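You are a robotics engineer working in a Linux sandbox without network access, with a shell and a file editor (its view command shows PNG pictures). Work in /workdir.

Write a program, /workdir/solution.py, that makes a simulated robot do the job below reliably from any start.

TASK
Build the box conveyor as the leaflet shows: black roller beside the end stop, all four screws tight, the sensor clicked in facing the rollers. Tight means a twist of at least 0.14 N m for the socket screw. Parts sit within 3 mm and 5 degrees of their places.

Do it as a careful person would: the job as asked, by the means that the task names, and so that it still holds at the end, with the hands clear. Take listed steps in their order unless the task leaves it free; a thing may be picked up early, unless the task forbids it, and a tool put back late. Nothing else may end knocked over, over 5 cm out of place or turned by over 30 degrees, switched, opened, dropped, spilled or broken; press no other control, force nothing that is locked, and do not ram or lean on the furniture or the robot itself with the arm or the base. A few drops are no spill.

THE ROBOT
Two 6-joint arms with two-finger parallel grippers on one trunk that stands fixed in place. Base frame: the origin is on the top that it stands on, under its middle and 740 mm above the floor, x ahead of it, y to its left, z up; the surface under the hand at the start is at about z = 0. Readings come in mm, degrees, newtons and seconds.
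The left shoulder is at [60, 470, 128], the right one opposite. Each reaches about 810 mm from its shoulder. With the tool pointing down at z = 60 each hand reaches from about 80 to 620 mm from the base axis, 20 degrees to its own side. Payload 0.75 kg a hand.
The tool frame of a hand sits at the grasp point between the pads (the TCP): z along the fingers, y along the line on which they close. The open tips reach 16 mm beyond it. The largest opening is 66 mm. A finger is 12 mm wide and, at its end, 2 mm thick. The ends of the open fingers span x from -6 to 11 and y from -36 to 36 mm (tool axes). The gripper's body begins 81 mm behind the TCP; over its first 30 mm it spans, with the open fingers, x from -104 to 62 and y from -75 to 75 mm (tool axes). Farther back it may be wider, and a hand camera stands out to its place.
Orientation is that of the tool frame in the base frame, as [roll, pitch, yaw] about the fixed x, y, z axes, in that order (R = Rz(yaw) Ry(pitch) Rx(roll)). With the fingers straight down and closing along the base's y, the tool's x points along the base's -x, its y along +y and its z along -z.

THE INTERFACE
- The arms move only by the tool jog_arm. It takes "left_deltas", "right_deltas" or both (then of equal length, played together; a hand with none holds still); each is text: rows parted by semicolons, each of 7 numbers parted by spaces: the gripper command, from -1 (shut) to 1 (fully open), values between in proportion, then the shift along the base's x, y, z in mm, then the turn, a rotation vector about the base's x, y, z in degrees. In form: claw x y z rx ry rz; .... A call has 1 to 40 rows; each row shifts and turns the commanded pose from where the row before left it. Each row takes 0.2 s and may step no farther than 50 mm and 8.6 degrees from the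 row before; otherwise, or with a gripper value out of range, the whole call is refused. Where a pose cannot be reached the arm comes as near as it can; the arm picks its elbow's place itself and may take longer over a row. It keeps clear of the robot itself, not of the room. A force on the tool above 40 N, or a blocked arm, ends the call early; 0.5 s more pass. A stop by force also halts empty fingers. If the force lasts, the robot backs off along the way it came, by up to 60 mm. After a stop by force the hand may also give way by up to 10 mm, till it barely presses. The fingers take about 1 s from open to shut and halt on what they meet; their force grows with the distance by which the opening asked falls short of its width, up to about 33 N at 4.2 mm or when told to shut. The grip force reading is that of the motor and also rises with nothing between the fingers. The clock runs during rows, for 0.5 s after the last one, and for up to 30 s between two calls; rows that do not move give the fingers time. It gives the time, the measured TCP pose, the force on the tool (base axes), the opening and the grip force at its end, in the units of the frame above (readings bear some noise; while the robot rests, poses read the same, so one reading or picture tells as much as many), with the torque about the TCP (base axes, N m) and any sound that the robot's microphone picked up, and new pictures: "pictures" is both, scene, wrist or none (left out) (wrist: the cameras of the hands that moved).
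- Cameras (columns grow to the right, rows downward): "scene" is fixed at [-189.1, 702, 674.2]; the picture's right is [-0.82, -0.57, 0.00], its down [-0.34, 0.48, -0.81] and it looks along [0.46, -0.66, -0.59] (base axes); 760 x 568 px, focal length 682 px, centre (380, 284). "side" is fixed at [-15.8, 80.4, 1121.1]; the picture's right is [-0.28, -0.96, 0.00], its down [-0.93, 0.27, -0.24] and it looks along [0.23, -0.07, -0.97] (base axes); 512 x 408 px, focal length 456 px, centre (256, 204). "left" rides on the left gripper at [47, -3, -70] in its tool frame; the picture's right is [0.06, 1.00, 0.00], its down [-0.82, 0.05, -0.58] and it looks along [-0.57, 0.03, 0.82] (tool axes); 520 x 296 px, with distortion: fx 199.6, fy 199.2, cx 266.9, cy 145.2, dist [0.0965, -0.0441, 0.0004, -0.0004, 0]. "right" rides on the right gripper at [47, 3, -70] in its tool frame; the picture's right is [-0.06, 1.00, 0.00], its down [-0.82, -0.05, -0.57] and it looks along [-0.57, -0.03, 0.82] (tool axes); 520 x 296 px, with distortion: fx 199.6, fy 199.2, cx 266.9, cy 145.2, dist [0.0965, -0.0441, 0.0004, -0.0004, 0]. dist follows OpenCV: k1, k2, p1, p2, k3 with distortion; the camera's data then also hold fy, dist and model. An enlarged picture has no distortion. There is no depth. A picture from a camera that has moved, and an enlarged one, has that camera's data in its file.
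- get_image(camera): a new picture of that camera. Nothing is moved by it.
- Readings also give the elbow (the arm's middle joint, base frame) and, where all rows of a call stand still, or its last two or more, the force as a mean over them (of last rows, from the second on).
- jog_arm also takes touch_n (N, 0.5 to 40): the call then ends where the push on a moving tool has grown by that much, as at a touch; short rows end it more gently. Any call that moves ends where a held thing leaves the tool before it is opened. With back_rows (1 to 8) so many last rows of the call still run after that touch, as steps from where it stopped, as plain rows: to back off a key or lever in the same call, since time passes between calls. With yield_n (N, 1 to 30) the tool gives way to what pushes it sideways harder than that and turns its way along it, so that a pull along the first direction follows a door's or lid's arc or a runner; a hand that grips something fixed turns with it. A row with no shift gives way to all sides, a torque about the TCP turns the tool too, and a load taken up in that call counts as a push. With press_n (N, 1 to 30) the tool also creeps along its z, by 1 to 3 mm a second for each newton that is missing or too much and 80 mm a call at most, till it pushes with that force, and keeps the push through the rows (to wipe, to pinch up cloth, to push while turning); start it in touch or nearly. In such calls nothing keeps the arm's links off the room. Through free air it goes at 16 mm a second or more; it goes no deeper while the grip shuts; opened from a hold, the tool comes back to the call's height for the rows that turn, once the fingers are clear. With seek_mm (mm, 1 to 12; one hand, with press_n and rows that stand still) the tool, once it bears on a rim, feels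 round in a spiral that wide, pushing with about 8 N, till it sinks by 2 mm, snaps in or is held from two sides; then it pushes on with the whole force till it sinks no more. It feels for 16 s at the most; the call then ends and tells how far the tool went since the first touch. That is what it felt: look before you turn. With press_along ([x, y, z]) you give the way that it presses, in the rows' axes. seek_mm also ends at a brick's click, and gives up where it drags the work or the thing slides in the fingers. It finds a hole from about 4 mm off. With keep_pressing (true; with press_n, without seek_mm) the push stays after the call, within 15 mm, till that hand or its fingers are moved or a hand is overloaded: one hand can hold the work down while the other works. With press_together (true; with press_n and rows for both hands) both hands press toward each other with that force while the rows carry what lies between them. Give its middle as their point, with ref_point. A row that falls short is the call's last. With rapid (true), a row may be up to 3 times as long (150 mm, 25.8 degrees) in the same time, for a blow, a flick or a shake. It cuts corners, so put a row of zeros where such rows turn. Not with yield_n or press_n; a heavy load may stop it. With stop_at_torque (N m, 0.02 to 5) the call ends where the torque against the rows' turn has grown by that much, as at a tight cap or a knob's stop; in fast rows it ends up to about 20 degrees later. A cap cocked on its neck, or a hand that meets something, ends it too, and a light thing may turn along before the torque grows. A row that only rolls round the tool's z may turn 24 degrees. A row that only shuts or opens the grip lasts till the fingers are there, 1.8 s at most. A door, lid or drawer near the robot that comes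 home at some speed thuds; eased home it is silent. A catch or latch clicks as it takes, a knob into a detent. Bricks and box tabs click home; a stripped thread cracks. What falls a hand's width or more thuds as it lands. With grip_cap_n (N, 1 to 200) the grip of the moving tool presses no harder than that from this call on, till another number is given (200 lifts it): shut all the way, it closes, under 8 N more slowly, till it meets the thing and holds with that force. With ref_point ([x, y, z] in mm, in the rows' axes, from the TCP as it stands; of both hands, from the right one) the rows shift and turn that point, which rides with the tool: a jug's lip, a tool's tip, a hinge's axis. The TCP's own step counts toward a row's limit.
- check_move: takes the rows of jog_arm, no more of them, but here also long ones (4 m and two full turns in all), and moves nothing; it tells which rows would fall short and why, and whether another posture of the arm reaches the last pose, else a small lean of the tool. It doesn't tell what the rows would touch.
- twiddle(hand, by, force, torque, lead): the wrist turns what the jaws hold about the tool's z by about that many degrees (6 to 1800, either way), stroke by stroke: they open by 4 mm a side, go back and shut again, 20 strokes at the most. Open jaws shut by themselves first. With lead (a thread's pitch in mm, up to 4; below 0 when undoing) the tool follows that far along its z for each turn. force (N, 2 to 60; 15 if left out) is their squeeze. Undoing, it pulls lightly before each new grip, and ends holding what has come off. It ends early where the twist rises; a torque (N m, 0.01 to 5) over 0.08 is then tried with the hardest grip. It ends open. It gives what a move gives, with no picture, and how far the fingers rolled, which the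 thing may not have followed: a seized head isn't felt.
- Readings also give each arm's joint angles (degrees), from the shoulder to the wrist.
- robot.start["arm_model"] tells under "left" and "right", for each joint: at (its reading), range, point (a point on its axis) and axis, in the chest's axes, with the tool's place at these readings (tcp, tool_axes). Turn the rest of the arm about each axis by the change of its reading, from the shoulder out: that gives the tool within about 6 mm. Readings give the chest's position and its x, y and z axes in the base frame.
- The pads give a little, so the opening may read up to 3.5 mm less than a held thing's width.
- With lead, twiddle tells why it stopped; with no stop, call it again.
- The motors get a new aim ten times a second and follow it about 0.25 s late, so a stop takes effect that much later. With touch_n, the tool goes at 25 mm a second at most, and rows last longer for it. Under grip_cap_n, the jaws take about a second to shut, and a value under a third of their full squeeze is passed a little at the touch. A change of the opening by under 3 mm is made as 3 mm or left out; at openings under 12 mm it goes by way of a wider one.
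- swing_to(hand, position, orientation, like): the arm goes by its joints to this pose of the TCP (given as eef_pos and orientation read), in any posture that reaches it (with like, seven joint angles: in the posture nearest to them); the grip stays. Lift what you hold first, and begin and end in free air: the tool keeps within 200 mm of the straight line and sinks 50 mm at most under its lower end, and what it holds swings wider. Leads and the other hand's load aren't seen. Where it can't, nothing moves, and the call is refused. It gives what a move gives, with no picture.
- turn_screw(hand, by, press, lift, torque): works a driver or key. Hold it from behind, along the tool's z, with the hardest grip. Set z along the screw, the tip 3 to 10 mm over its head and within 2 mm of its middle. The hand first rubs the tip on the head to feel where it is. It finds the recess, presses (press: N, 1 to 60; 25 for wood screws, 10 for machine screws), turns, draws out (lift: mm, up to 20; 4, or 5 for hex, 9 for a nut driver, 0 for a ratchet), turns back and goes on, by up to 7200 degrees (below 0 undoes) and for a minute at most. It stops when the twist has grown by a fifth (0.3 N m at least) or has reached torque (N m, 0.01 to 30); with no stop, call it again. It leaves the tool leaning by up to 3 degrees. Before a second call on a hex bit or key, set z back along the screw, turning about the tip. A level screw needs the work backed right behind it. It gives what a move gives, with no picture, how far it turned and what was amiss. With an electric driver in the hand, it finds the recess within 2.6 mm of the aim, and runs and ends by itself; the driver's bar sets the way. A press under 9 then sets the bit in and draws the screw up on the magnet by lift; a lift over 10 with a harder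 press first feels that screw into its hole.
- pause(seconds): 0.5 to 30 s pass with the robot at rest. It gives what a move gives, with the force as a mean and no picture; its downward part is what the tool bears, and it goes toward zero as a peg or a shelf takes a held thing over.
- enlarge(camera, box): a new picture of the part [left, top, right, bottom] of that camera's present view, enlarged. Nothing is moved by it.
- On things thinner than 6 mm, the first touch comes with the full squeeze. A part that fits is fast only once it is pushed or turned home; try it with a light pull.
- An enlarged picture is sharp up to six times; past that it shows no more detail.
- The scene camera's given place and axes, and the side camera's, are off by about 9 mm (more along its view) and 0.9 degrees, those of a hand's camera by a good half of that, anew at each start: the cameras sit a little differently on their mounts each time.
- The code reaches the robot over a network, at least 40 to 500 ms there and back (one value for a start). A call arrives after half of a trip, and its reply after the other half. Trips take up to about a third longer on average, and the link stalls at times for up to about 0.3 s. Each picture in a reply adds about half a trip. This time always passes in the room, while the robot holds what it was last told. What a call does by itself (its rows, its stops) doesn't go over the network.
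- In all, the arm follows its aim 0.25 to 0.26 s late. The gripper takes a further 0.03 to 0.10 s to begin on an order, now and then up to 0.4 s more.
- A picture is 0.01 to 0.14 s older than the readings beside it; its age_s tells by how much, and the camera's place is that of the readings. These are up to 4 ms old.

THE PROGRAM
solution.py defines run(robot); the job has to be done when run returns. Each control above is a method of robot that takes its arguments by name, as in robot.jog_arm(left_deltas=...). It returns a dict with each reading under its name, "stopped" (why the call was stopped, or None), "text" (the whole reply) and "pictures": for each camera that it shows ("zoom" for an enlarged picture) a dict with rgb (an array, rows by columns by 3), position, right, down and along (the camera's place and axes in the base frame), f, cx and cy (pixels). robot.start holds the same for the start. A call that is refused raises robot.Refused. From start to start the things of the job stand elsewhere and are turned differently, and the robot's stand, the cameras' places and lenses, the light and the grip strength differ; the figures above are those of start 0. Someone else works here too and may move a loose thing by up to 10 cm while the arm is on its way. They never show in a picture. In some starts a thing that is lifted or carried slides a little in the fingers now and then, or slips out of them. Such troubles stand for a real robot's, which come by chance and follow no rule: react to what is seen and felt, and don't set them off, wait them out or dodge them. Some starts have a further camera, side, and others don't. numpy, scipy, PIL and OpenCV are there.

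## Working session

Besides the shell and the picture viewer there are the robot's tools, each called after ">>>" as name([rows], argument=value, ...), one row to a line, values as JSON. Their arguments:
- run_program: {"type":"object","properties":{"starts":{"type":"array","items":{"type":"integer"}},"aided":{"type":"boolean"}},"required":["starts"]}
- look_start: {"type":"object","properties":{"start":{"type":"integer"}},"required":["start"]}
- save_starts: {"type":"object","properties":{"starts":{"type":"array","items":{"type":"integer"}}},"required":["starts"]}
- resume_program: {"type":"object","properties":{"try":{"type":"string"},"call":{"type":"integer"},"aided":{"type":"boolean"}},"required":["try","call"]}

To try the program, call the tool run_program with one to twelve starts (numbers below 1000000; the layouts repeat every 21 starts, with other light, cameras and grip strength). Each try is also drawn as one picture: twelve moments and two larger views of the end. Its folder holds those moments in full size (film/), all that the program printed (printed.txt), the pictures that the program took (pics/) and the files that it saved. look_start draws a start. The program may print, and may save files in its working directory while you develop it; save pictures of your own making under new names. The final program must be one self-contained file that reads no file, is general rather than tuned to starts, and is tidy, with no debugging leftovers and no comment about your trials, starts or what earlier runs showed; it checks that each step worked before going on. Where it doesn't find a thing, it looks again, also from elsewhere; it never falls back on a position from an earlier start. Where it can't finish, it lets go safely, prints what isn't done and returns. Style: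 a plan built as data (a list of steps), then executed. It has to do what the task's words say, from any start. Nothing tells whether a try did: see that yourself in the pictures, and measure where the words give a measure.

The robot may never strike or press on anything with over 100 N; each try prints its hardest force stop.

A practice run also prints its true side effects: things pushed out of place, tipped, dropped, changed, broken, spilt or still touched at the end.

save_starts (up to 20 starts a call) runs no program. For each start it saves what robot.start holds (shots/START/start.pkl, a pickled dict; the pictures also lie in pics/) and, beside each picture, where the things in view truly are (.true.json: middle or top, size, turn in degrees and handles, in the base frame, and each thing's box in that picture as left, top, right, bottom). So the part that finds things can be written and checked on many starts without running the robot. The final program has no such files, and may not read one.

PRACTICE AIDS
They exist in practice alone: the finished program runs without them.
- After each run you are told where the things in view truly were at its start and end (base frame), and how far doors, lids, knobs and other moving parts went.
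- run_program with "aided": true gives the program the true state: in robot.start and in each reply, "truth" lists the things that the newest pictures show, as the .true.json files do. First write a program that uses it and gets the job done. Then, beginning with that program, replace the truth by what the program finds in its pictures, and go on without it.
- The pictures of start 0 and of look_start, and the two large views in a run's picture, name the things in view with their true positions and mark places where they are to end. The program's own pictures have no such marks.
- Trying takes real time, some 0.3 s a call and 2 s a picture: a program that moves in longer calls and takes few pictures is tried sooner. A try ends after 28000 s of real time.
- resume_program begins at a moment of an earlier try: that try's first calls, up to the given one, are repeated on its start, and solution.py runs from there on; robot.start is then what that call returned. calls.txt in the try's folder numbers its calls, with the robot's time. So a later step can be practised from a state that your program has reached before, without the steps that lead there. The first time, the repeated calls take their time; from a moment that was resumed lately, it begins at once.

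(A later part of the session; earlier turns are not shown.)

```bash
cd /workdir && cat src/c_view.py src/d_links.py src/e_belief.py
```

```text
# ---------------------------------------------------------------- pictures


def disc(radius):
    return cv2.getStructuringElement(cv2.MORPH_ELLIPSE, (2 * int(radius) + 1,) * 2)


def camera_pose(picture):
    axes = np.c_[picture["right"], picture["down"], picture["along"]]
    return pose(picture["position"], Rotation.from_matrix(axes).as_matrix())


class View:
    """A picture without distortion, and the pose of its camera."""

    def __init__(self, picture, T=None, gains=1.0):
        self.rgb = (picture["rgb"] * gains).astype(np.float32)
        self.f = float(picture["f"])
        self.centre = np.array([picture["cx"], picture["cy"]], float) - 0.5
        self.size = np.array(self.rgb.shape[1::-1])
        self.T = camera_pose(picture) if T is None else T
        self.blind = np.zeros(self.rgb.shape[:2], bool)
        self.layers = {}

    def project(self, points):
        p = apply(inv(self.T), points)
        return self.centre + self.f * p[..., :2] / np.maximum(p[..., 2:], 1.0)

    def rays(self, pixels):
        flat = (np.asarray(pixels, float) - self.centre) / self.f
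        return np.concatenate([flat, np.ones(flat.shape[:-1] + (1,))], -1) @ self.T[:3, :3].T

    def on_level(self, pixels, z):
        rays = self.rays(pixels)
        return self.T[:3, 3] + rays * ((z - self.T[2, 3]) / np.minimum(rays[..., 2:], -1e-3))

    def shows(self, pixels, margin=0, covered=False):
        inside = ((pixels >= margin) & (pixels <= self.size - 1 - margin)).all(-1)
        column, row = np.moveaxis(np.clip(np.round(pixels), 0, self.size - 1).astype(int), -1, 0)
        return inside & ~(self.blind | covered)[row, column]

    def silhouette(self, solids, grow=0):
        mask = np.zeros(self.blind.shape, np.uint8)
        back = inv(self.T)
        for _, corners in solids:
            depth = apply(back, corners)[:, 2]
            ahead, behind = corners[depth > 8], corners[depth <= 8]
            part = (depth[depth > 8, None] - 8) / (depth[depth > 8, None] - depth[depth <= 8])
            cut = ahead[:, None] + part[..., None] * (behind - ahead[:, None])
            if len(ahead):
                pixels = np.round(self.project(np.vstack([ahead, cut.reshape(-1, 3)])) * 4).astype(np.int32)
                cv2.fillConvexPoly(mask, cv2.convexHull(pixels), 1, shift=2)
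        return cv2.dilate(mask, disc(grow)) > 0

    def layer(self, name):
        if name not in self.layers:
            self.layers[name] = LAYERS[name](self).astype(np.float32)
        return self.layers[name]

    def sample(self, name, pixels):
        p = pixels.astype(np.float32)
        return cv2.remap(self.layer(name), p[..., 0], p[..., 1], cv2.INTER_LINEAR, borderMode=cv2.BORDER_REPLICATE)


def plain_layer(view):
    """Brightness and two colour differences, scaled so that a clear edge is a step of about one."""
    r, g, b = np.moveaxis(np.sqrt(cv2.GaussianBlur(view.rgb, (0, 0), 0.6) + 8), -1, 0)
    return np.dstack([(r + g + b) / 3, 1.2 * (r - g), 0.9 * (b - (r + g) / 2)]) / 1.5


def dark_layer(view):
    return -np.sqrt(np.minimum(cv2.GaussianBlur(view.rgb.mean(2), (0, 0), 0.7), 100) + 4) / 1.1


def hues_layer(view):
    return cv2.cvtColor(cv2.GaussianBlur(view.rgb, (0, 0), 0.8) + 6, cv2.COLOR_RGB2HSV)


def ramp(values, low, high):
    return np.clip((values - low) / (high - low), 0, 1)


def tint(hue, width, paleness):
    """A layer that is 1 where the picture has this hue."""
    def layer(view):
        h, s, _ = np.moveaxis(view.layer("hues"), -1, 0)
        return ramp(np.abs(wrap(h - hue)), 1.3 * width, 0.7 * width) * ramp(s, 0.7 * paleness, 1.3 * paleness)
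    return layer


def grey_layer(view):
    _, s, v = np.moveaxis(view.layer("hues"), -1, 0)
    return ramp(s, 0.3, 0.16) * (1 - view.layer("table")) * ramp(v, 45, 65)


def black_layer(view):
    v = view.layer("hues")[..., 2]
    return ramp(v, 75, 45) * (1 - view.layer("table")) * (1 - view.layer("wood")) * (1 - view.layer("blue"))


LAYERS = {"plain": plain_layer, "dark": dark_layer, "hues": hues_layer, "grey": grey_layer, "black": black_layer,
          "table": tint(145, 45, 0.11), "blue": tint(220, 25, 0.3), "yellow": tint(47, 9, 0.5), "wood": tint(30, 14, 0.3),
          "orange": tint(18, 7, 0.5), "red": tint(0, 9, 0.5)}
TABLE_COLOUR = np.array([89.0, 115.0, 99.0])


def white_balance(pictures):
    """Gains that give the table top its proper green."""
    rgb = np.vstack([cv2.blur(p["rgb"], (3, 3)).reshape(-1, 3) for p in pictures]).astype(float)
    r, g, b = rgb.T
    green = (g > 1.12 * r + 3) & (g > 0.98 * b) & (g > 35)
    return TABLE_COLOUR / np.median(rgb[green], 0) if green.sum() > 500 else np.ones(3)


class Marks:
    """The steps in a picture that lie across the edges of a shape, near where these are expected."""

    def __init__(self, view, shape, T, reach, blockers, layer, spacing=4.0):
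        self.view = view
        points, steps, weights, outward = shape.outline(view, T, spacing)
        world = apply(T, points)
        pixels = view.project(world)
        keep = view.shows(pixels, 3) & (apply(inv(view.T), world)[:, 2] > 15)
        keep[keep] = ~hidden(view.T[:3, 3], world[keep], shape.placed(T) + list(blockers))
        self.points, world, pixels = points[keep], world[keep], pixels[keep]
        along = view.project(world + steps[keep] @ T[:3, :3].T) - pixels
        self.weights = weights[keep] * np.minimum(np.linalg.norm(along, axis=1) / spacing, 1.0)
        along = unit(along)
        self.normals = np.c_[along[:, 1], -along[:, 0]]
        side = ((view.project(world + 0.1 * outward[keep] @ T[:3, :3].T) - pixels) * self.normals).sum(1)
        self.normals[side < 0] *= -1
        self.pixels = pixels
        self.offsets = self.strengths = np.zeros((len(pixels), 1))
        if len(pixels):
            self.search(along, reach, layer, np.abs(side) > 1e-9)

    def search(self, along, reach, layer, rim):
        steps = np.arange(-reach - 2, reach + 3)
        line = self.pixels[:, None] + steps[:, None] * self.normals[:, None]
        values = sum(self.view.sample(layer, line + k * along[:, None]) for k in (-1.3, 0, 1.3)) / 3
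        slope = values[:, :-2] - values[:, 2:]
        if slope.ndim == 3:
            slope = np.linalg.norm(slope, axis=2)
        else:
            slope = np.where(rim[:, None], np.maximum(slope, 0), np.abs(slope))
        left, middle, right = slope[:, :-2], slope[:, 1:-1], slope[:, 2:]
        peak = (middle > left) & (middle >= right) & self.view.shows(line[:, 2:-2], 1)
        offsets = steps[2:-2] + 0.5 * (left - right) / np.minimum(left - 2 * middle + right, -1e-6) * peak
        strengths = peak * middle ** 2 / (middle ** 2 + 0.4 ** 2)
        best = np.argsort(-strengths, axis=1)[:, :5]
        self.offsets, self.strengths = np.take_along_axis(offsets, best, 1), np.take_along_axis(strengths, best, 1)

    def misses(self, T):
        """How far each step lies from its edge, and how a step of the pose moves that edge."""
        C = inv(self.view.T) @ T
        p = apply(C, self.points)
        z = np.maximum(p[:, 2:], 1.0)
        pixels = self.view.centre + self.view.f * p[:, :2] / z
        pull = (np.c_[self.normals, -(self.normals * p[:, :2]).sum(1) / z[:, 0]] * self.view.f / z) @ C[:3, :3]
        now = ((pixels - self.pixels) * self.normals).sum(1)
        return self.offsets - now[:, None], np.c_[pull, np.cross(self.points, pull) * RAD]


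class Fit:
    """The pose of a shape that agrees best with the edges in some pictures and with a guess."""

    def __init__(self, shape, views, guess, cover, blockers=(), layer="plain", widths=(6, 3, 1.5, 0.9), start=None):
        self.T, self.support, self.count = guess if start is None else start, 0.0, 0.0
        prior = np.linalg.inv(cover)
        self.information = np.zeros((6, 6))
        for width in widths:
            marks = [Marks(v, shape, self.T, int(3 * width + 2), blockers, layer) for v in views]
            self.marks = [m for m in marks if len(m.points)]
            for _ in range(6):
                self.information, pull, self.support, self.count = self.equations(width)
                step = np.linalg.solve(self.information + prior, pull - prior @ untwist(inv(guess) @ self.T))
                self.T = self.T @ twist(step)
                if np.abs(step).max() < 0.01:
                    break
        self.cover = np.linalg.inv(self.information + prior)
        self.share = self.support / max(self.count, 1e-6)

    def equations(self, width):
        information, pull, support, count = np.zeros((6, 6)), np.zeros(6), 0.0, 0.0
        for marks in self.marks:
            miss, J = marks.misses(self.T)
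            belief = marks.strengths * np.exp(-0.5 * (miss / width) ** 2)
            total = belief.sum(1)
            weight = marks.weights * total / (total + 0.12)
            mean = (belief * miss).sum(1) / (total + 1e-9)
            trust = weight / (0.8 + 0.6 * width ** 2)
            information += J.T @ (J * trust[:, None])
            pull += J.T @ (trust * mean)
            support += weight.sum()
            count += marks.weights.sum()
        return information, pull, support, count
# ---------------------------------------------------------------- the links of an arm

JOINT_AXES = np.array([Z, Y, Y, Z, Y, Z])
JOINT_RANGES = np.array([(-165, 165), (-60, 77), (30, 160), (-125, 125), (14, 120), (-168, 168)], float)


class Links:
    """Kinematics in these joints: swing, lean from upright, elbow bend, forearm roll, wrist bend, tool roll."""

    def __init__(self, model, chest):
        points = np.array(model["point"], float) + chest
        self.shoulder = points[1]
        self.upper, self.fore = np.linalg.norm(points[3] - points[1]), np.linalg.norm(points[5] - points[3])
        self.hand = np.linalg.norm(model["tcp"] + chest - points[5])

    def chain(self, q):
        """The pose of every joint (it turns about its axis in JOINT_AXES), and of the tool."""
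        offsets = [self.shoulder, 0, self.upper * Z, self.fore * Z, 0, 0]
        T, frames = np.eye(4), []
        for offset, axis, angle in zip(offsets, JOINT_AXES, q):
            T = T @ pose(offset, rot(axis * angle))
            frames.append(T)
        return np.array(frames), T @ shift(z=self.hand)

    def elbows(self, q):
        return self.shoulder + self.upper * Rotation.from_euler("ZY", q[:, :2], degrees=True).apply(Z)

    def tools(self, q):
        """The tool's poses for many sets of joint angles."""
        forearm = Rotation.from_euler("ZY", np.c_[q[:, 0], q[:, 1] + q[:, 2]], degrees=True)
        T = np.tile(np.eye(4), (len(q), 1, 1))
        T[:, :3, :3] = (forearm * Rotation.from_euler("ZYZ", q[:, 3:], degrees=True)).as_matrix()
        T[:, :3, 3] = self.elbows(q) + self.fore * forearm.apply(Z) + self.hand * T[:, :3, 2]
        return T

    def joints(self, T):
        """Joint angles for one tool pose or many; the elbow is straight where a pose is too far."""
        x, y, z = np.moveaxis(T[..., :3, 3] - self.hand * T[..., :3, 2] - self.shoulder, -1, 0)
        swing, span = np.arctan2(y, x), np.sqrt(x * x + y * y + z * z)
        bend = np.arccos(np.clip((span ** 2 - self.upper ** 2 - self.fore ** 2) / (2 * self.upper * self.fore), -1, 1))
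        lean = np.arctan2(np.hypot(x, y), z) - np.arctan2(self.fore * np.sin(bend), self.upper + self.fore * np.cos(bend))
        c, s, cp, sp = np.cos(swing), np.sin(swing), np.cos(lean + bend), np.sin(lean + bend)
        forearm = np.stack([np.stack(row, -1) for row in ((c * cp, s * cp, -sp), (-s, c, 0 * c), (c * sp, s * sp, cp))], -2)
        W = forearm @ T[..., :3, :3]
        wrist = [np.arctan2(W[..., 1, 2], W[..., 0, 2]), np.arccos(np.clip(W[..., 2, 2], -1, 1)), np.arctan2(W[..., 2, 1], -W[..., 2, 0])]
        return np.degrees(np.stack([swing, lean, bend] + wrist, -1))

    def drawn_in(self, T, share):
        """The pose at the same height, within reach, and by that share nearer to an easy distance from the shoulder."""
        wrist = T[:3, 3] - self.hand * T[:3, 2] - self.shoulder
        out = np.hypot(*wrist[:2])
        wanted = min(out + share * (330 - out), np.sqrt(max(575 ** 2 - wrist[2] ** 2, 200 ** 2)))
        return shift(*wrist[:2] * (wanted / out - 1)) @ T


def hand_balls(gap):
    """Balls (centre and radius, tool axes) that stand for the gripper; on the fingers they are mere points."""
    balls = [(x, 0, z, r) for x, z, r in ((50, -78, 12), (50, -96, 17), (28, -94, 18), (-45, -108, 27), (-75, -110, 28),
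                                          (-100, -114, 30), (0, -135, 46), (0, -175, 46), (0, -215, 46))]
    balls += [(-8, y, -96, 25) for y in (-42, -21, 0, 21, 42)]
    for side in (1, -1):
        balls += [(x, side * (gap / 2 + 14), z, 14) for x in (-20, 0, 16) for z in (-46, -66)] + [(-5, side * (gap / 2 + 26), -95, 19)]
        for up in (0, 2.5, 5, 8, 12, 16, 21, 26, 32, 39, 47):
            balls += [(x, side * (gap / 2 + y), 16 - up, 0) for x in np.linspace(-3.2 - 0.285 * up, 8 + 0.225 * up, 3)
                      for y in (0.065 * up, 2 + 0.36 * up)]
    return np.array(balls, float)
# ---------------------------------------------------------------- what the readings miss


class Belief:
    """One Kalman filter for the errors of both arms and for the poses of all things."""

    def __init__(self):
        self.members, self.cover = [], np.zeros((0, 0))

    def slots(self, member):
        first = sum(m.size for m in self.members[:self.members.index(member)])
        return slice(first, first + member.size)

    def add(self, member, cover):
        self.drop(member)
        self.members.append(member)
        self.cover = block_diag(self.cover, cover)

    def drop(self, member):
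        if member in self.members:
            self.cover = np.delete(np.delete(self.cover, self.slots(member), 0), self.slots(member), 1)
            self.members.remove(member)

    def fade(self, member, keep, noise):
        at = self.slots(member)
        self.cover[at] *= keep[:, None]
        self.cover[:, at] *= keep
        self.cover[at, at] += noise

    def learn(self, H, information, pull):
        """Takes in a measurement of H times the errors, given in information form."""
        soften = np.linalg.inv(4 * np.eye(6) + information @ spread(0.08, 0.08, 0.08, 0.03, 0.03, 0.03))
        information, pull, across = soften @ information, soften @ pull, self.cover @ H.T
        gain = across @ np.linalg.inv(np.eye(6) + information @ H @ across)
        for member in self.members:
            member.adjust(gain[self.slots(member)] @ pull)
        self.cover -= gain @ information @ across.T
        self.cover = (self.cover + self.cover.T) / 2


class Calibration:
    """The errors of one arm: a step at each joint, sag, and a part that holds only near the present pose."""

    NEARBY = np.array([0.4, 0.4, 0.4, 0.12, 0.12, 0.12])
    size = 46

    def __init__(self, links, belief):
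        self.links, self.belief = links, belief
        sigmas = [np.r_[1.5, 1.5, 1.5, 0.5 + 1.8 * axis] for axis in JOINT_AXES]
        belief.add(self, spread(*np.ravel(sigmas), 1, 1, 1, 1, *self.NEARBY))
        self.x, self.last = np.zeros(self.size), np.eye(4)

    def adjust(self, step):
        self.x += step

    def model(self, reading):
        """The true pose of the tool, and how it depends on the errors (in the tool's axes)."""
        frames, tool = self.links.chain(self.links.joints(reading))
        axes = np.einsum("jab,jb->ja", frames[:, :3, :3], JOINT_AXES)
        levers = (np.cross(tool[:3, 3] - frames[:, :3, 3], -Z) * axes).sum(1) / 500
        sag = np.r_[0, self.x[36:40] * levers[1:5], 0]
        T, before, bent = np.eye(4), np.eye(4), []
        for j, frame in enumerate(frames):
            T = T @ inv(before) @ frame @ turn(*JOINT_AXES[j] * sag[j]) @ twist(self.x[6 * j:6 * j + 6])
            before = frame
            bent.append(T)
        T = T @ inv(before) @ reading @ twist(self.x[40:])
        steps = [adjoint(inv(T) @ frame) for frame in bent]
        return T, np.hstack(steps + [steps[j][:, 3:] @ JOINT_AXES[j][:, None] * levers[j] for j in range(1, 5)] + [np.eye(6)])

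    def true(self, reading):
        return self.model(reading)[0]

    def reading_for(self, goal):
        reading = goal
        for _ in range(5):
            reading = reading @ inv(self.true(reading)) @ goal
        return reading

    def offsets(self):
        """About how much each joint's true angle exceeds its reading."""
        return (self.x[:36].reshape(6, 6)[:, 3:] * JOINT_AXES).sum(1)

    def travel(self, reading):
        """Forgets the part that holds only near by, as far as the tool has moved on."""
        way = gap_to(self.last, reading)
        keep = np.exp(-np.linalg.norm(way[:3]) / 200 - np.linalg.norm(way[3:]) / 50)
        self.x[40:] *= keep
        self.belief.fade(self, np.r_[np.ones(40), np.full(6, keep)], spread(*np.zeros(40), *self.NEARBY) * (1 - keep ** 2))
        self.last = reading
```

```bash
cd /workdir && cat src/f_parts.py src/g_eye.py
```

```text
# ---------------------------------------------------------------- the kit
# The frame's x runs towards the end stop, its y towards the sensor socket; its origin lies between the four screws.

WALL_TOP, END_WALL_TOP, SOCKET_TOP, FLOOR = 50.0, 39.8, 55.8, 5.8
SLOTS = np.arange(-150.0, 151.0, 50.0)
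RAIL_LINE, SCREW_AT, PIN_AT = 68.9, 125.0, 75.0
SOCKET, END_WALL = (25.0, 98.0), 190.1
ALONG_X = turn(y=90)


def frame_wall(shape, side):
    """One of the two long walls: notches for the axles, pins and screw holes for a rail."""
    inner, back, outer = side * np.array([53.9, 61.85, 82.05])
    first, last, top, low, bevel = -177.8, 199.9, WALL_TOP, WALL_TOP - 14, WALL_TOP - 2
    shape.box((first, last), (inner, outer), (0, low), weight=0).box((first, last), (back, outer), (0, top), weight=0)
    shape.edge((first, outer, top), (last, outer, top), Z, side * Y)
    shape.edge((first, outer, 0), (last, outer, 0), -Z, side * Y, weight=0.2)
    shape.edge((first, inner, FLOOR), (180.2, inner, FLOOR), Z, -side * Y, weight=0.2)
    shape.edge((first, inner, FLOOR), (first, inner, top), -X, -side * Y, weight=0.5)
    for x, normal in ((first, -X), (last, X)):
        shape.edge((x, outer, top), (x, inner, top), Z, normal)
        shape.edge((x, outer, 0), (x, outer, top), normal, side * Y, weight=0.5)
    for a, b in zip(np.r_[first, SLOTS + 6.2], np.r_[SLOTS - 6.2, last]):
        shape.box((a, b), (inner, back), (0, top), weight=0)
        shape.box((max(a - 1.8, first), min(b + 1.8, last)), (inner, back), (0, bevel), weight=0)
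        shape.edge((a, inner, top), (b, inner, top), Z, -side * Y)
    for x in SLOTS:
        for k in (1, -1):
            slope = unit((-k, 0, 1))
            shape.edge((x + k * 6.2, inner, top), (x + k * 6.2, back, top), Z, slope)
            shape.edge((x + k * 4.4, inner, bevel), (x + k * 4.4, back, bevel), slope, -k * X)
            shape.edge((x + k * 4.4, inner, bevel), (x + k * 4.4, inner, low), -side * Y, -k * X)
        shape.edge((x - 4.4, inner, low), (x + 4.4, inner, low), Z, -side * Y)
        shape.edge((x - 6.2, back, top), (x + 6.2, back, top), Z, -side * Y)
    for k in (1, -1):
        shape.ring((k * SCREW_AT, side * RAIL_LINE, top), 4.2).ring((k * SCREW_AT, side * 30, 7.5), 4, weight=0.5)
        shape.cylinder(2.85, top, top + 8.3, 12, T=shift(k * PIN_AT, side * RAIL_LINE), creases=False)


def frame_shape():
    shape = Shape()
    for side in (1, -1):
        frame_wall(shape, side)
        shape.cylinder(3.75, END_WALL_TOP, END_WALL_TOP + 17, 12, T=shift(END_WALL, side * 30), creases=False)
        x = END_WALL + side * 9.85
        shape.edge((x, -53.9, END_WALL_TOP), (x, 53.9, END_WALL_TOP), Z, side * X)
    shape.box((180.25, 199.9), (-53.9, 53.9), (0, END_WALL_TOP), weight=0).box((-177.8, 199.9), (-54, 54), (0, FLOOR), weight=0)
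    shape.edge((-177.8, -53.9, FLOOR), (-177.8, 53.9, FLOOR), Z, -X, weight=0.5)
    shape.box((-18, 18), (-15.9, 15.9), (WALL_TOP - 14, SOCKET_TOP), T=shift(*SOCKET))
    mouth = np.c_[np.add(rectangle((-12.4, 12.4), (-10.9, 10.9)), SOCKET), np.full(4, SOCKET_TOP)]
    for a, b in zip(mouth, np.roll(mouth, -1, 0)):
        shape.edge(a, b, Z, Z)
    return shape


def finger_shape(gap):
    shape = Shape()
    for side in (1, -1):
        base, root, tip = (side * (gap / 2 + np.array(ys)) for ys in ((3.5, 25), (3.4, 18.6), (0.35, 2.0)))
        shape.prism(rectangle((-16, 18.1), root), -31, 16, upper=rectangle((-2.6, 7.5), tip), creases=False)
        shape.prism(rectangle((-27, 29), base), -48, -31, upper=rectangle((-18, 20), root), weight=0)
        shape.box((-27, 29), base, (-80, -48), weight=0)
    return shape


def roller_shape(radius):
    shape = Shape().cylinder(radius, -51.8, 51.8, T=ALONG_X)
    return shape.cylinder(3.8, 51.8, 61, 12, T=ALONG_X).cylinder(3.8, -61, -51.8, 12, T=ALONG_X)


def bar_shape(length, width, height, holes):
    shape = Shape().box((-length / 2, length / 2), (-width / 2, width / 2), (-height / 2, height / 2), 2.5)
    for (x, radius), k, face in product(holes, (1, -1), (Z, -Z)):
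        shape.ring(k * x * X + face * height / 2, radius, face)
    return shape


def rest_shape(length):
    shape, ends = Shape(), (-length / 2, length / 2)
    return shape.box(ends, (-68, 68), (0, 6)).box(ends, (54, 64.4), (6, 27), weight=0.5).box(ends, (-54, -64.4), (6, 27), weight=0.5)


class Kind:
    """A kind of thing: its shape, its colour, the poses in which it may lie and how far these may be off."""

    def __init__(self, name, shape, layer, rests, sway, count=1, bulk=None, symmetry=180):
        self.name, self.shape, self.layer, self.rests, self.count = name, shape, layer, rests, count
        self.bulk, self.cover, self.symmetry = bulk or shape, spread(*sway), symmetry
        corners = np.vstack([c for _, c in self.bulk.solids])
        low, high = corners.min(0), corners.max(0)
        self.length, along = (high - low).max(), np.eye(3)[(high - low).argmax()]
        self.radius = np.sort(high - low)[1] / 2
        self.spine = (low + high) / 2 + np.outer(np.linspace(-1, 1, 3 + int(self.length / 20)), along) * (self.length / 2 - 0.6 * self.radius)
        self.holds, self.turns = [], [np.eye(4)]


FLAT = (6, 6, 1.5, 0.4, 0.4, 3)
FRAME = Kind("frame", frame_shape(), "plain", [], (40, 40, 0.2, 0.05, 0.05, 10), bulk=Shape()
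             .box((-178, 200), (54, 82), (0, WALL_TOP)).box((-178, 200), (-54, -82), (0, WALL_TOP))
             .box((180, 200), (-54, 54), (0, END_WALL_TOP)).box((-178, 200), (-54, 54), (0, FLOOR))
             .box((-18, 18), (-16, 16), (WALL_TOP - 14, SOCKET_TOP), T=shift(*SOCKET)))
LEAFLET = Kind("leaflet", Shape().box((-206, 206), (0, 2), (0, 300), T=turn(x=-28)), "plain", [], (25, 15, 2, 0.5, 0.5, 4),
               bulk=Shape().prism([(0, 0), (170, 0), (170, 270), (143, 270)], -208, 208, T=pose(axes=np.c_[Y, Z, X])))
HOLDER = Kind("screw holder", Shape().box((-98, 98), (-34, 34), (0, 6)).box((-98, 53), (-18, 18), (6, 16), weight=0.5)
              .box((53, 98), (-18, 18), (6, 42), weight=0.5).cylinder(3, 42, 60, 8, T=shift(77.5), weight=0)
              .cylinder(14.3, 60, 126, 12, T=shift(77.5), creases=False, weight=0.5), "wood", [np.eye(4)], FLAT, symmetry=360)
LONG_REST, SHORT_REST = (Kind("roller rest", rest_shape(length), "wood", [np.eye(4)], FLAT) for length in (188, 140))
RAIL_REST = Kind("rail rest", Shape().box((-92, 92), (-8.5, 8.5), (0, 4)).box((92, 108), (-46, 46), (0, 12))
                 .box((-108, -92), (-46, 46), (0, 12)), "wood", [np.eye(4)], FLAT)
STEEL_ROLLER = Kind("steel roller", roller_shape(13.5), "grey", [shift(z=19)], (6, 6, 6, 0.01, 4, 5), 6)
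BLACK_ROLLER = Kind("black roller", roller_shape(13.8), "black", [shift(z=19)], (6, 6, 6, 0.01, 4, 5))
RAIL = Kind("rail", bar_shape(340, 26, 14, ((PIN_AT, 3.2), (SCREW_AT, 4.5))), "blue", [shift(z=14)], (8, 6, 6, 6, 2, 3), 2)
END_STOP = Kind("end stop", bar_shape(100, 20, 32, ((30, 4.2),)), "yellow", [shift(z=16), shift(z=10) @ turn(x=90)], (6, 6, 3, 3, 3, 6))
SENSOR = Kind("sensor", Shape().box((-12, 12), (-8, 10), (-20, 20)), "orange", [shift(z=12) @ turn(x=82), shift(z=20)],
              (5, 3, 3, 4, 8, 4), symmetry=360)
SCREW = Kind("screw", Shape().cylinder(6.5, 6, 14, 16, creases=False).cylinder(3.85, -13.2, 6, 12, creases=False), "black",
             [shift(z=5.5) @ turn(x=81), shift(z=18)], (4, 3, 3, 8, 12, 0.01), 4, symmetry=360)
LOOSE = (RAIL, STEEL_ROLLER, BLACK_ROLLER, END_STOP, SENSOR, HOLDER, LONG_REST, SHORT_REST, RAIL_REST, SCREW)
# ---------------------------------------------------------------- a hand's camera


class Eye:
    """Turns a hand camera's pictures into views whose poses are corrected for the errors of arm and mount."""

    def __init__(self, calibration, mount):
        self.calibration = calibration
        self.nominal = self.mount = mount
        self.gains = np.ones(3)

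    def tune(self, pictures, gap):
        """Finds the colour cast, and the camera's true place from where the open fingers appear."""
        self.gains = white_balance(pictures)
        views = [View(p, self.nominal, self.gains) for p in pictures]
        A = adjoint(self.nominal)
        cover = A @ spread(4, 4, 4, 0.35, 0.35, 0.35) @ A.T
        wide = [v for v in views if v.f < 300]
        for view in wide:
            view.blind[200:] = True
        starts = [self.nominal @ shift(x, y) @ inv(self.nominal) for x, y in ((0, 0), (6, 0), (-6, 0), (0, 6), (0, -6))]
        fits = [Fit(finger_shape(gap), wide, T, 2 * cover, layer="dark", widths=(12, 6, 3, 1.5)) for T in starts]
        fit = Fit(finger_shape(gap), views, np.eye(4), cover, layer="dark", widths=(3, 2, 1.2), start=max(fits, key=lambda f: f.support).T)
        self.mount = inv(fit.T) @ self.nominal
        return fit.share

    def view(self, picture, gap):
        view = View(picture, self.mount, self.gains)
        view.blind = view.silhouette(finger_shape(gap).placed(np.eye(4)), 1.5 + view.f / 150)
        view.eye, view.reading = self, camera_pose(picture) @ inv(self.nominal)
        return self.correct(view)

    def correct(self, view):
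        view.tool = self.calibration.true(view.reading)
        view.T = view.tool @ self.mount
        return view


class Chart:
    """A colour layer of several views, laid out on a level plane; what the solids hide counts as not seen."""

    def __init__(self, views, layer, z, cell, solids=(), box=(20, 680, -720, 720)):
        xs, ys = np.arange(box[0], box[1], cell), np.arange(box[2], box[3], cell)
        self.cell = cell
        self.points = np.stack(np.meshgrid(xs, ys, [z], indexing="ij"), -1)[:, :, 0].astype(float)
        above = [(None, np.maximum(corners, (-np.inf, -np.inf, z))) for _, corners in solids if corners[:, 2].max() > z]
        total, weights = np.zeros(self.points.shape[:2]), np.zeros(self.points.shape[:2])
        for view in views:
            pixels, rays = view.project(self.points), self.points - view.T[:3, 3]
            weight = view.shows(pixels, 1, view.silhouette(above, 2)) * (rays @ view.T[:3, 2] > 20) * (9e4 / (rays ** 2).sum(-1)) ** 2
            total += weight * view.sample(layer, pixels)
            weights += weight
        self.seen = weights > 0.03
        self.values = total / np.maximum(weights, 1e-9) * self.seen

    def footprint(self, solids, reach):
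        mask = np.zeros((2 * reach + 1,) * 2, np.uint8)
        for _, corners in solids:
            cv2.fillConvexPoly(mask, cv2.convexHull(np.round((corners[:, 1::-1] * 0.92 / self.cell + reach) * 8).astype(np.int32)), 1, shift=3)
        return mask

    def matches(self, kind, rest, least, most):
        """Poses at which the footprint of a kind is most filled with the colour, and most free of it around."""
        border, reach = disc(max(8, kind.length / 20) / self.cell), int((0.7 * kind.length + 12) / self.cell)
        signed = ((2 * self.values - 1) * self.seen).astype(np.float32)
        best, yaws = np.full(signed.shape, -1.0), np.zeros(signed.shape)
        for yaw in np.arange(0, kind.symmetry, np.clip(900 / kind.length, 3, 22.5)):
            inside = self.footprint(kind.bulk.placed(turn(z=yaw) @ rest), reach)
            around = cv2.dilate(inside, border) - inside
            score = cv2.filter2D(signed, -1, 0.65 * inside / inside.sum() - 0.35 * around / around.sum(), borderType=cv2.BORDER_CONSTANT)
            yaws[score > best] = yaw
            best = np.maximum(best, score)
        found = []
        while len(found) < most and best.max() > least:
            at = np.unravel_index(best.argmax(), best.shape)
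            found.append((best[at], shift(*self.points[at][:2]) @ turn(z=yaws[at]) @ rest))
            for point in apply(found[-1][1], kind.spine):
                best[np.linalg.norm(self.points[..., :2] - point[:2], axis=-1) < max(1.3 * kind.radius, 16)] = -1
        return found
```

```bash
cd /workdir && cat src/h_arm.py src/i_world.py; cat su.py dev.py lg2.py sv.py tp.py rec.py
```

```text
# ---------------------------------------------------------------- moving an arm

DEAD_BAND = np.array([0.15, 1.0, 0.35, 0.13, 0.2, 0.18])
NO_MOVE = np.array([0.03, 0.04, 0.06, 0.1, 0.1, 0.12])
WIDEST = 66.0


class Trouble(Exception):
    """A move or a check went wrong; the step is to be tried anew."""


class Arm:
    """One arm. Goals are true poses of the tool; each command leads its joint by the dead band of its friction."""

    def __init__(self, robot, side, belief):
        self.robot, self.side, self.sign = robot, side, 1 if side == "left" else -1
        self.links = Links(robot.start["arm_model"][side], np.array(robot.start["chest position"]))
        self.calibration = Calibration(self.links, belief)
        self.take(robot.start)
        self.eye = Eye(self.calibration, inv(self.reading) @ camera_pose(robot.start["pictures"][side]))
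        self.lead, self.opening = np.zeros(6), WIDEST
        self.part = self.in_hand = None

    def take(self, reply):
        axes = Rotation.from_euler("xyz", reply[self.side + "_orientation"], degrees=True).as_matrix()
        self.reading = pose(reply[self.side + "_eef_pos"], axes)
        self.q, self.gap = self.links.joints(self.reading), reply[self.side + "_finger_gap"]
        return reply

    @property
    def tool(self):
        return self.calibration.true(self.reading)

    def joints_for(self, goal):
        return self.links.joints(self.calibration.reading_for(goal))

    def picture(self, box=(0, 0, 520, 296)):
        return self.robot.enlarge(camera=self.side, box=[int(v) for v in box])["pictures"]["zoom"]

    def jog(self, steps, **options):
        claw = 2 * self.opening / WIDEST - 1
        rows = ";".join(" ".join(f"{v:.4f}" for v in (claw, *step)) for step in steps)
        return self.take(self.robot.jog_arm(**{self.side + "_deltas": rows}, pictures="none", **options))

    def command(self, path, pace, **options):
        """Plays commanded joint angles, cut into rows of at most pace mm."""
        rows = [self.q + self.lead]
        for q in path:
            way = gap_to(*self.links.tools(np.array([rows[-1], q])))
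            turning = max(np.linalg.norm(way[3:]), np.abs(q - rows[-1]).max())
            rows += list(np.linspace(rows[-1], q, 1 + int(np.ceil(max(np.linalg.norm(way[:3]) / pace, turning / 6.5, 1))))[1:])
        poses = self.links.tools(np.array(rows))
        steps = [gap_to(a, b) for a, b in zip(poses, poses[1:])]
        for first in range(0, len(steps), 40):
            reply = self.jog(steps[first:first + 40], **options)
            if reply["stopped"]:
                self.lead = np.zeros(6)
                raise Trouble(f"the {self.side} arm was stopped: {reply['stopped']}")
        self.lead = rows[-1] - self.q
        return reply

    def follow(self, joints, pace=28.0, free=True, **options):
        """Moves the joints through waypoints. Unless the tool is free, what it falls short by stays as a push."""
        before, lead, path = self.q, self.lead, []
        for q in joints:
            moving = np.abs(q - before) > NO_MOVE
            q, new = np.where(moving, q, before), np.where(moving, np.sign(q - before) * DEAD_BAND, lead.clip(-DEAD_BAND, DEAD_BAND))
            if np.abs(new - lead).max() > 0.5:
                path.append(before + lead + 0.8 * (new - lead))
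            path.append(q + new)
            before, lead = q, new
        reply = self.command(path, pace, **options)
        if free:
            self.lead = lead
        return reply

    def slide(self, goal, pace=14.0, **options):
        """Moves the tool in a straight line."""
        start = self.tool
        way = gap_to(start, goal)
        count = int(np.linalg.norm(way[:3]) / pace) + 1
        return self.follow([self.joints_for(moved(start, way * k / count)) for k in range(1, count + 1)], **options)

    def settle(self, goal, tolerance=0.6, tries=5):
        """Corrects the tool's pose till it is near enough, and tells how far off it stays."""
        for left in range(tries, -1, -1):
            miss = gap_to(self.tool, goal)
            off = max(np.linalg.norm(miss[:3]), np.linalg.norm(miss[3:]))
            if off < tolerance or not left:
                return off
            self.slide(goal)

    def open(self, opening):
        self.opening = float(np.clip(opening, 0, WIDEST))
        self.jog(np.zeros((1, 6)))
# ---------------------------------------------------------------- the things on the table


def sighted(view, points, blockers):
    """Which of the points a view shows."""
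    ahead = (points - view.T[:3, 3]) @ view.T[:3, 2] > 20
    return ahead & view.shows(view.project(points), 1) & ~hidden(view.T[:3, 3], points, blockers)


def refine(kind, views, guess, cover, blockers, start=None):
    """Fits a kind of thing, first roughly by its colour and then by all its edges."""
    distance = np.linalg.norm(guess[:3, 3] - views[0].T[:3, 3])
    blur = (np.sqrt(np.trace(cover[:3, :3])) + np.sqrt(np.trace(cover[3:, 3:])) * RAD * kind.length / 3) * views[0].f / distance
    blur = min(blur, kind.radius * views[0].f / distance)
    if start is None and blur > 2:
        start = Fit(kind.shape, views, guess, cover, blockers, kind.layer, [w for w in (20, 12, 7, 4, 2.5) if w < 1.5 * blur]).T
    fit = Fit(kind.shape, views, guess, cover, blockers, "plain", (2.5, 1.5, 1.0), start)
    fit.fill = 1.0
    if kind.count and kind.layer in ("grey", "black", "blue", "yellow", "orange"):
        points = apply(fit.T, kind.spine)
        values = np.hstack([v.sample(kind.layer, v.project(points)[None])[0][sighted(v, points, blockers)] for v in views])
        fit.fill = values.mean() if len(values) else 0.0
    fit.good = fit.share > 0.6 and fit.support > 12 and fit.fill > 0.4
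    fit.score = fit.support - 0.55 * fit.count
    return fit


class Thing:
    size = 6

    def __init__(self, kind, T):
        self.kind, self.T, self.seated = kind, T, False

    def adjust(self, step):
        self.T = self.T @ twist(step)


class World:
    """Where the frame and the things are; every sighting also improves the calibration of the arm."""

    def __init__(self, belief, arms):
        self.belief, self.things, self.frame = belief, [], None
        posts = Shape().cylinder(56, 0, 45, 12).cylinder(42, 0, 110, 12).cylinder(24, 0, 1000, 12)
        for arm in arms:
            base = shift(*arm.links.shoulder[:2])
            posts.cylinder(112, 0, 16, 12, T=base).cylinder(80, 0, 62, 12, T=base).cylinder(58, 0, 170, 12, T=base)
        self.room = posts.solids

    def solids(self, but=()):
        return self.room + [s for thing in self.things if thing not in but for s in thing.kind.bulk.placed(thing.T)]

    def add(self, kind, T):
        self.things.append(Thing(kind, T))
        self.belief.add(self.things[-1], kind.cover)
        return self.things[-1]

    def remove(self, thing):
        self.belief.drop(thing)
        self.things.remove(thing)

    def observe(self, views, thing, start=None):
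        """Fits a thing in views that were taken at one pose; a good fit is taken in."""
        view, calibration = views[0], views[0].eye.calibration
        calibration.travel(view.reading)
        for each in views:
            each.eye.correct(each)
        H = np.zeros((6, len(self.belief.cover)))
        H[:, self.belief.slots(thing)] = np.eye(6)
        H[:, self.belief.slots(calibration)] = -adjoint(inv(thing.T) @ view.tool) @ calibration.model(view.reading)[1]
        cover = 2 * H @ self.belief.cover @ H.T
        fit = refine(thing.kind, views, thing.T, cover, self.solids([thing]), start)
        if fit.good:
            self.belief.learn(H, fit.information, (fit.information + np.linalg.inv(cover)) @ untwist(inv(thing.T) @ fit.T))
            for each in views:
                each.eye.correct(each)
        return fit

    def find_frame(self, views):
        """Finds the frame in the first views of a hand that is not yet calibrated."""
        outline = Kind("outline", Shape().box((-178, 200), (-82, 82), (0, 1)), "grey", [], np.ones(6))
        T = Chart(views, "grey", WALL_TOP, 4, box=(60, 560, -450, 450)).matches(outline, np.eye(4), -1, 1)[0][1]
        sway, chance = np.array([18, 10, 10, 2.5, 2.5, 2]), np.random.default_rng(0)
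        starts = [T @ turn(z=180 * k) @ twist(chance.normal(size=6) * sway * (k > 1)) for k in range(24)]
        fits = [Fit(FRAME.shape, views, start, spread(*1.5 * sway), widths=(12, 7, 4, 2.5)) for start in starts]
        T = max(fits, key=lambda f: f.support - 0.6 * f.count).T
        fit = Fit(FRAME.shape, views[:1], T, spread(9, 9, 9, 2, 2, 2), widths=(7, 4, 2.5, 1.5))
        if fit.share < 0.65 or fit.support < 80:
            return False
        self.frame = self.frame or self.add(FRAME, shift(*T[:2, 3]) @ turn(z=heading(T[:3, 0])))
        return self.observe(views[:1], self.frame, fit.T).good

    def find_leaflet(self, views):
        """The leaflet is the largest pale patch behind the frame."""
        chart = Chart(views, "grey", 0, 4, self.solids(), (self.frame.T[0, 3] + 100, self.frame.T[0, 3] + 360, -350, 350))
        count, labels, stats, _ = cv2.connectedComponentsWithStats(cv2.erode((chart.values > 0.5).astype(np.uint8), disc(1)))
        if count > 1:
            patch = chart.points[labels == 1 + stats[1:, cv2.CC_STAT_AREA].argmax()]
            foot = patch[patch[:, 0] < patch[:, 0].min() + 60]
            T = shift(foot[:, 0].min() + 5, (foot[:, 1].min() + foot[:, 1].max()) / 2) @ turn(z=-90)
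            self.add(LEAFLET, Fit(LEAFLET.shape, views, T, LEAFLET.cover, self.solids(), widths=(12, 7, 4, 2)).T)

    def search(self, views, kind):
        """Adds the things of a kind that the views show and that are not known yet."""
        missing = kind.count - sum(thing.kind is kind for thing in self.things)
        leads = []
        for rest in kind.rests if missing > 0 else ():
            top = max(corners[:, 2].max() for _, corners in kind.bulk.placed(rest)[:1])
            chart = Chart(views, kind.layer, 0.8 * top + 1, 2 if kind.length < 60 else 4, self.solids())
            leads += chart.matches(kind, rest, 0.2, missing + 3)
        fits = []
        for match, T in leads:
            near = sorted(views, key=lambda v: np.linalg.norm(v.T[:3, 3] - T[:3, 3]))
            near = [v for v in near if sighted(v, apply(T @ shift(z=0), kind.spine), self.room).mean() > 0.3][:5]
            if near:
                fit = refine(kind, near, T, kind.cover, self.solids())
                fit.match = match
                fits += [fit]
        for fit in sorted(fits, key=lambda f: -f.share * f.fill * f.match):
            taken = any(t.kind is kind and np.linalg.norm(apply(t.T, kind.spine)[:, None] - apply(fit.T, kind.spine), axis=2).min() < 1.5 * kind.radius for t in self.things)
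            self.log.append((kind.name, fit, fit.good and missing > 0 and not taken))
            if fit.good and missing > 0 and not taken:
                self.add(kind, fit.T)
                missing -= 1
from sv import *
from tp import truth_poses
def setup(st,n=11):
    B,arms,V,truth=survey_views(n,st); W=World(B,arms); W.log=[]
    for a in arms:
        vs=[v for v in V if v.eye is a.eye]
        assert W.find_frame([vs[2],vs[0],vs[4]])
        for k in (4,3,0,1,5,7,8,9,6): W.observe([vs[k]],W.frame)
    for v in V: v.eye.correct(v)
    return W,arms,V,truth
NAME={'brake roller':'black roller','guide rail':'rail','socket screw':'screw','box sensor':'sensor'}
def detect(st):
    W,arms,V,truth=setup(st); W.find_leaflet(V)
    for kind in LOOSE: W.search(V,kind)
    return W,arms,V,truth
if __name__=='__main__':
  import sys
  for st in map(int,sys.argv[1:]):
    t0=time.time(); W,arms,V,truth=detect(st); print('--',st,'%.1fs'%(time.time()-t0),'leaflet',untwist(inv(W.frame.T)@W.things[1].T)[[0,1,5]]); last=None
    for name,f,ok in W.log:
        T=[t for t in truth if NAME.get(t['name'],t['name'])==name]; d=min([np.linalg.norm(f.T[:2,3]-t['centre'][:2]) for t in T]+[999])
        if ok or f.share>.6 or d<10:
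            print('' if name==last else '\n  '+name[:10],'%s%.0f(%.2f %.2f %.2f)'%('+' if ok else '-',d,f.match,f.share,f.fill),end=''); last=name
    print()
import glob,pickle,numpy as np,cv2,time
np.set_printoptions(precision=2,suppress=True,linewidth=200)
exec(open('/workdir/head.py').read())
for _f in sorted(glob.glob('/workdir/src/*.py')): exec(compile(open(_f).read(),_f,'exec'))
from lg import *
from mont import mont
def undist(p):
    if 'dist' not in p: return p
    K=np.array([[p['f'],0,p['cx']-.5],[0,p['fy'],p['cy']-.5],[0,0,1]]); s=1.25
    K2=np.array([[p['f']*s,0,p['cx']*s-.5],[0,p['f']*s,p['cy']*s-.5],[0,0,1]])
    m=cv2.initUndistortRectifyMap(K,np.array(p['dist']),None,K2,(650,370),cv2.CV_32FC1)
    q=dict(p); q['rgb']=cv2.remap(p['rgb'],m[0],m[1],cv2.INTER_CUBIC,borderMode=cv2.BORDER_REPLICATE); q.update(f=p['f']*s,cx=p['cx']*s,cy=p['cy']*s); del q['dist']
    q['blind']=(m[0]<1)|(m[0]>518)|(m[1]<1)|(m[1]>294)
    return q
def draw(view,items,scale=1.5,blockers=(),img=None):
    im=cv2.resize(np.clip(view.rgb[:,:,::-1],0,255).astype(np.uint8) if img is None else img,None,fx=scale,fy=scale,interpolation=cv2.INTER_CUBIC).copy()
    for k,(shape,T) in enumerate(items):
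        m=Marks(view,shape,T,2,blockers,'plain',3.0)
        for p in m.pixels: 
            x,y=np.round((p+.5)*scale-.5).astype(int); im[max(y,0):y+1,max(x,0):x+1]=[(0,0,255),(0,255,255),(255,0,255),(0,255,0),(255,255,0)][k%5]
            if scale>=1.5: im[max(y,0):y+2,max(x,0):x+2]=im[y,x]
    return im
def tool(st,h): return pose(st[h+'_eef_pos'],Rotation.from_euler('xyz',st[h+'_orientation'],degrees=True).as_matrix())
import pickle,glob,cv2
def rdir(n,s): return '/workdir/runs/%03d_start%d'%(n,s)
def _un(r):
    if r.get('pictures'): r['pictures']={c:dict(p,rgb=cv2.imdecode(p['rgb'],cv2.IMREAD_UNCHANGED)) for c,p in r['pictures'].items()}
    return r
def calls(n,s,unpack=True):
    f=open(rdir(n,s)+'/log.pkl','rb')
    while True:
        try: name,k,r=pickle.load(f)
        except EOFError: return
        yield name,k,(_un(r) if unpack else r)
from dev import *
from lg2 import calls
class Fake:
    def __init__(s,start): s.start=start
def survey_views(n,st):
    C=list(calls(n,st)); B=Belief(); arms=[Arm(Fake(C[0][2]),s,B) for s in('left','right')]; V=[]; truth={}
    for _,_,r in C:
        for t in r.get('truth',[]) or []:
            t=t[2] if isinstance(t,tuple) else t
            if 'centre' in t: truth[(t['name'],tuple(t['centre']))]=t
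    for a in arms:
        P=[r['pictures']['zoom'] for nm,k,r in C if nm=='enlarge' and k['camera']==a.side]
        a.share=a.eye.tune(P[:5],66); V+=[a.eye.view(p,66) for p in P if p['f']<300]
    return B,arms,V,list(truth.values())
from dev import *
def truth_poses(t):
    c,y,tl,n=t['centre'],t['yaw'],t['tilt'],t['name']
    B=shift(*c)
    if 'roller' in n and 'rest' not in n: return [B@turn(z=y+90)@turn(y=k*tl) for k in ((1,-1) if tl else (1,))]
    if n=='guide rail': return [B@turn(z=y)@turn(y=k*tl) for k in ((1,-1) if tl else (1,))]
    if n=='end stop': return [B@turn(z=y+90)]
    if n=='socket screw': return [B] if tl<20 else [B@turn(z=a)@turn(y=tl) for a in range(0,360,30)]
    if n=='box sensor': return [B@turn(z=y+a)@turn(x=tl) for a in (0,90,180,270)]
    return [shift(c[0],c[1])@turn(z=y+a) for a in (0,180)]
def seeing(views,T,far=420):
    return [v for v in views if v.shows(v.project(T[:3,3]),-10) and np.linalg.norm(v.T[:3,3]-T[:3,3])<far and (T[:3,3]-v.T[:3,3])@v.T[:3,2]>30]


# ---- development only
import pickle, time, traceback
def _pack(r):
    r = dict(r)
    if r.get('pictures'):
        r['pictures'] = {c: dict(p, rgb=cv2.imencode('.png', p['rgb'])[1]) for c, p in r['pictures'].items()}
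    return r
class Rec:
    def __init__(s, robot):
        s._r = robot; s.start = robot.start; s.Refused = robot.Refused; s._f = open('log.pkl', 'wb'); s.n = 0; s.t = 0
        pickle.dump(('start', {}, _pack(robot.start)), s._f)
    def __getattr__(s, name):
        def call(**k):
            s.n += 1
            try: r = getattr(s._r, name)(**k)
            except s.Refused as e:
                pickle.dump((name, k, {'refused': str(e)}), s._f); s._f.flush(); note('REFUSED', name, e); raise
            pickle.dump((name, k, _pack(r)), s._f); s._f.flush(); s.t = r.get('t', s.t)
            return r
        return call
_N = []
def note(*a):
    np.set_printoptions(precision=2, suppress=True, linewidth=200)
    if not _N: _N.append(open('notes.txt', 'w'))
    print('%d %.0fs' % (REC[0].n, REC[0].t), *['%.2f' % v if isinstance(v, float) else v for v in a], file=_N[0], flush=True)
REC = []
```

```bash
cd /workdir && cat body.py mont.py tr.py lg.py; ls runs v | head -150; time python3 su.py 0 3
```

```text
def down(yaw, pitch=0.0):
    return turn(z=yaw) @ turn(y=180 + pitch)
W = np.array([0.12, 1.0, 0.35, 0, 0, 0])
def jac(K, q):
    fr, t = K.chain(q); ax = np.einsum("jab,jb->ja", fr[:, :3, :3], JOINT_AXES)
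    return np.vstack([np.cross(ax, t[:3, 3] - fr[:, :3, 3]).T * RAD, ax.T])
def nudge(a, e, n=2, model=True):
    J = jac(a.links, a.q); M = np.linalg.inv(J)[:, :3]; lead = a.lead.clip(-W, W); d = np.zeros(3)
    for _ in range(200):
        c = lead + M @ d
        d += 0.5 * (e - J[:3] @ (c - c.clip(-W, W)))
    if not model: d = e
    q = a.q.copy(); a.jog([np.r_[d / n, 0, 0, 0]] * n)
    a.lead = (lead + M @ d - (a.q - q)).clip(-W, W)
def run(robot):
    robot = Rec(robot); REC.append(robot); B = Belief(); rng = np.random.default_rng(1)
    a = Arm(robot, 'left', B); out = []
    for trial in range(24):
        mode = trial % 3
        if mode == 0: G = shift(rng.uniform(250, 350), rng.uniform(60, 180), 150) @ down(rng.uniform(-90, 60), rng.choice([0, 0, 25]))
        a.follow([a.joints_for(raised(G, 35))]); a.slide(raised(G, 12)); a.slide(raised(G, 4)); R = [gap_to(a.tool, raised(G, 4))]
        for i in range(3):
            e = gap_to(a.tool, G)[:3]; e[2] = -0.7
            if mode == 0: nudge(a, e, 1)
            if mode == 1: nudge(a, e, 3)
            if mode == 2: nudge(a, e, 1, False)
            R.append(gap_to(a.tool, G))
        for i in range(2):
            e = gap_to(a.tool, G)[:3]; e[2] = -5; nudge(a, e, (1, 3, 1)[mode], mode < 2); R.append(gap_to(a.tool, G))
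        note(mode, ' '.join('%5.1f%5.1f |' % tuple(r[:2]) for r in R), R[0][2:], R[-1][2:]); out.append(R)
    out = np.array(out)
    for m in range(3): print(m, np.sqrt((out[m::3, :, :2] ** 2).sum(2).mean(0)).round(2))
import sys,cv2,numpy as np
def mont(files,out,cols=2,scale=1.0,labels=None):
    ims=[cv2.imread(f) if isinstance(f,str) else f for f in files]
    ims=[cv2.resize(i,None,fx=scale,fy=scale,interpolation=cv2.INTER_CUBIC if scale>1 else cv2.INTER_AREA) for i in ims]
    h=max(i.shape[0] for i in ims);w=max(i.shape[1] for i in ims)
    rows=(len(ims)+cols-1)//cols
    M=np.zeros((rows*h,cols*w,3),np.uint8)
    for k,i in enumerate(ims):
        i=i.copy()
        t=labels[k] if labels else (files[k] if isinstance(files[k],str) else str(k))
        cv2.putText(i,str(t)[-40:],(3,14),cv2.FONT_HERSHEY_SIMPLEX,0.45,(0,255,255),1)
        M[k//cols*h:k//cols*h+i.shape[0],k%cols*w:k%cols*w+i.shape[1]]=i
    cv2.imwrite(out,M)
if __name__=='__main__':
    mont(sys.argv[4:],sys.argv[1],int(sys.argv[2]),float(sys.argv[3]))
import json,glob,sys
def truth(s):
    T={}
    for f in glob.glob(f'shots/{s}/pics/*.true.json'):
        for t in json.load(open(f))['things']:
            T[(t['name'],tuple(t.get('centre',t.get('top',()))))]=t
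    return [T[k] for k in sorted(T)]
if __name__=='__main__':
  for s in sys.argv[1:]:
    print('---',s)
    for t in truth(s): print('  ',t['name'],t.get('centre'),t['yaw'],t['tilt'],{k:v for k,v in t.items() if k not in('name','centre','yaw','tilt','box','size','foot_top_z')} or '', t['size'] if t['name'] not in ('steel roller','brake roller','guide rail','end stop','socket screw','box sensor') else '')
import pickle,glob,numpy as np,cv2
def rdir(n,s=None): return sorted(glob.glob('runs/%03d_start%s'%(n,'*' if s is None else s)))[0]
def load(n,s=None):
    return pickle.load(open(rdir(n,s)+'/log.pkl','rb'))
def bgr(e,c=None):
    P=e['pictures']; c=c or list(P)[0]
    return np.ascontiguousarray(P[c]['rgb'][:,:,::-1])
runs:
002_start2
003_start7
004_start2
005_start2
006_start2
006_start23
006_start44
007_start6
008_start0
008_start1
008_start11
008_start15
008_start17
008_start19
008_start6
008_start7
009_start10
009_start3
010_start3
011_start0
011_start10
011_start12
011_start13
011_start3
011_start4
011_start5
011_start9
012_start0
013_start0
013_start5

v:
a.png
b.png
c.png
-- 0 16.0s leaflet [ 33.99 253.05   3.66]

  rail +6(0.86 0.87 1.00) +4(0.85 0.88 1.00) -155(0.25 0.62 0.64)
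  steel roll +3(0.69 0.84 1.00) +7(0.72 0.77 1.00) +8(0.70 0.80 0.99) +6(0.66 0.82 0.98) +4(0.67 0.80 0.97) +5(0.69 0.78 0.97)
  black roll +7(0.58 0.82 0.56)
  end stop +5(0.72 0.87 0.93) -9(0.53 0.55 0.99) -462(0.29 0.81 0.00) -266(0.27 0.64 0.00)
  sensor +4(0.70 0.78 0.88) -7(0.53 0.55 0.83) -6(0.51 0.56 0.83) -82(0.24 0.74 0.00) -141(0.24 0.73 0.00) -248(0.20 0.63 0.00)
  screw hold +999(0.80 0.72 1.00) -999(0.49 0.61 1.00)
  roller res +21(0.47 0.62 1.00) +277(0.24 0.68 1.00)
  rail rest +5(0.33 0.83 1.00)
  screw +392(0.64 0.69 0.87) -422(0.48 0.64 0.36)
-- 3 15.6s leaflet [ 13.52 263.39   0.36]

  rail +6(0.83 0.85 0.99) +7(0.75 0.82 1.00) -7(0.32 0.82 1.00)
  steel roll +4(0.77 0.80 1.00) +3(0.75 0.80 0.98) +2(0.68 0.80 1.00) +4(0.75 0.73 1.00) +5(0.54 0.81 0.97) +6(0.67 0.77 0.76)
  end stop +8(0.60 0.85 1.00) -8(0.66 0.70 0.99) -8(0.26 0.84 1.00) -652(0.26 0.74 0.00) -150(0.26 0.68 0.00)
  sensor +7(0.45 0.83 0.75) -96(0.26 0.61 0.00) -156(0.24 0.61 0.00)
  screw hold +7(0.65 0.67 1.00)
  roller res +4(0.38 0.84 1.00) +302(0.53 0.82 1.00)
  rail rest +7(0.47 0.86 1.00)
  screw -351(0.56 0.64 0.76) +436(0.55 0.69 0.62)
real	0m31.991s
user	0m31.920s
sys	0m0.378s
```

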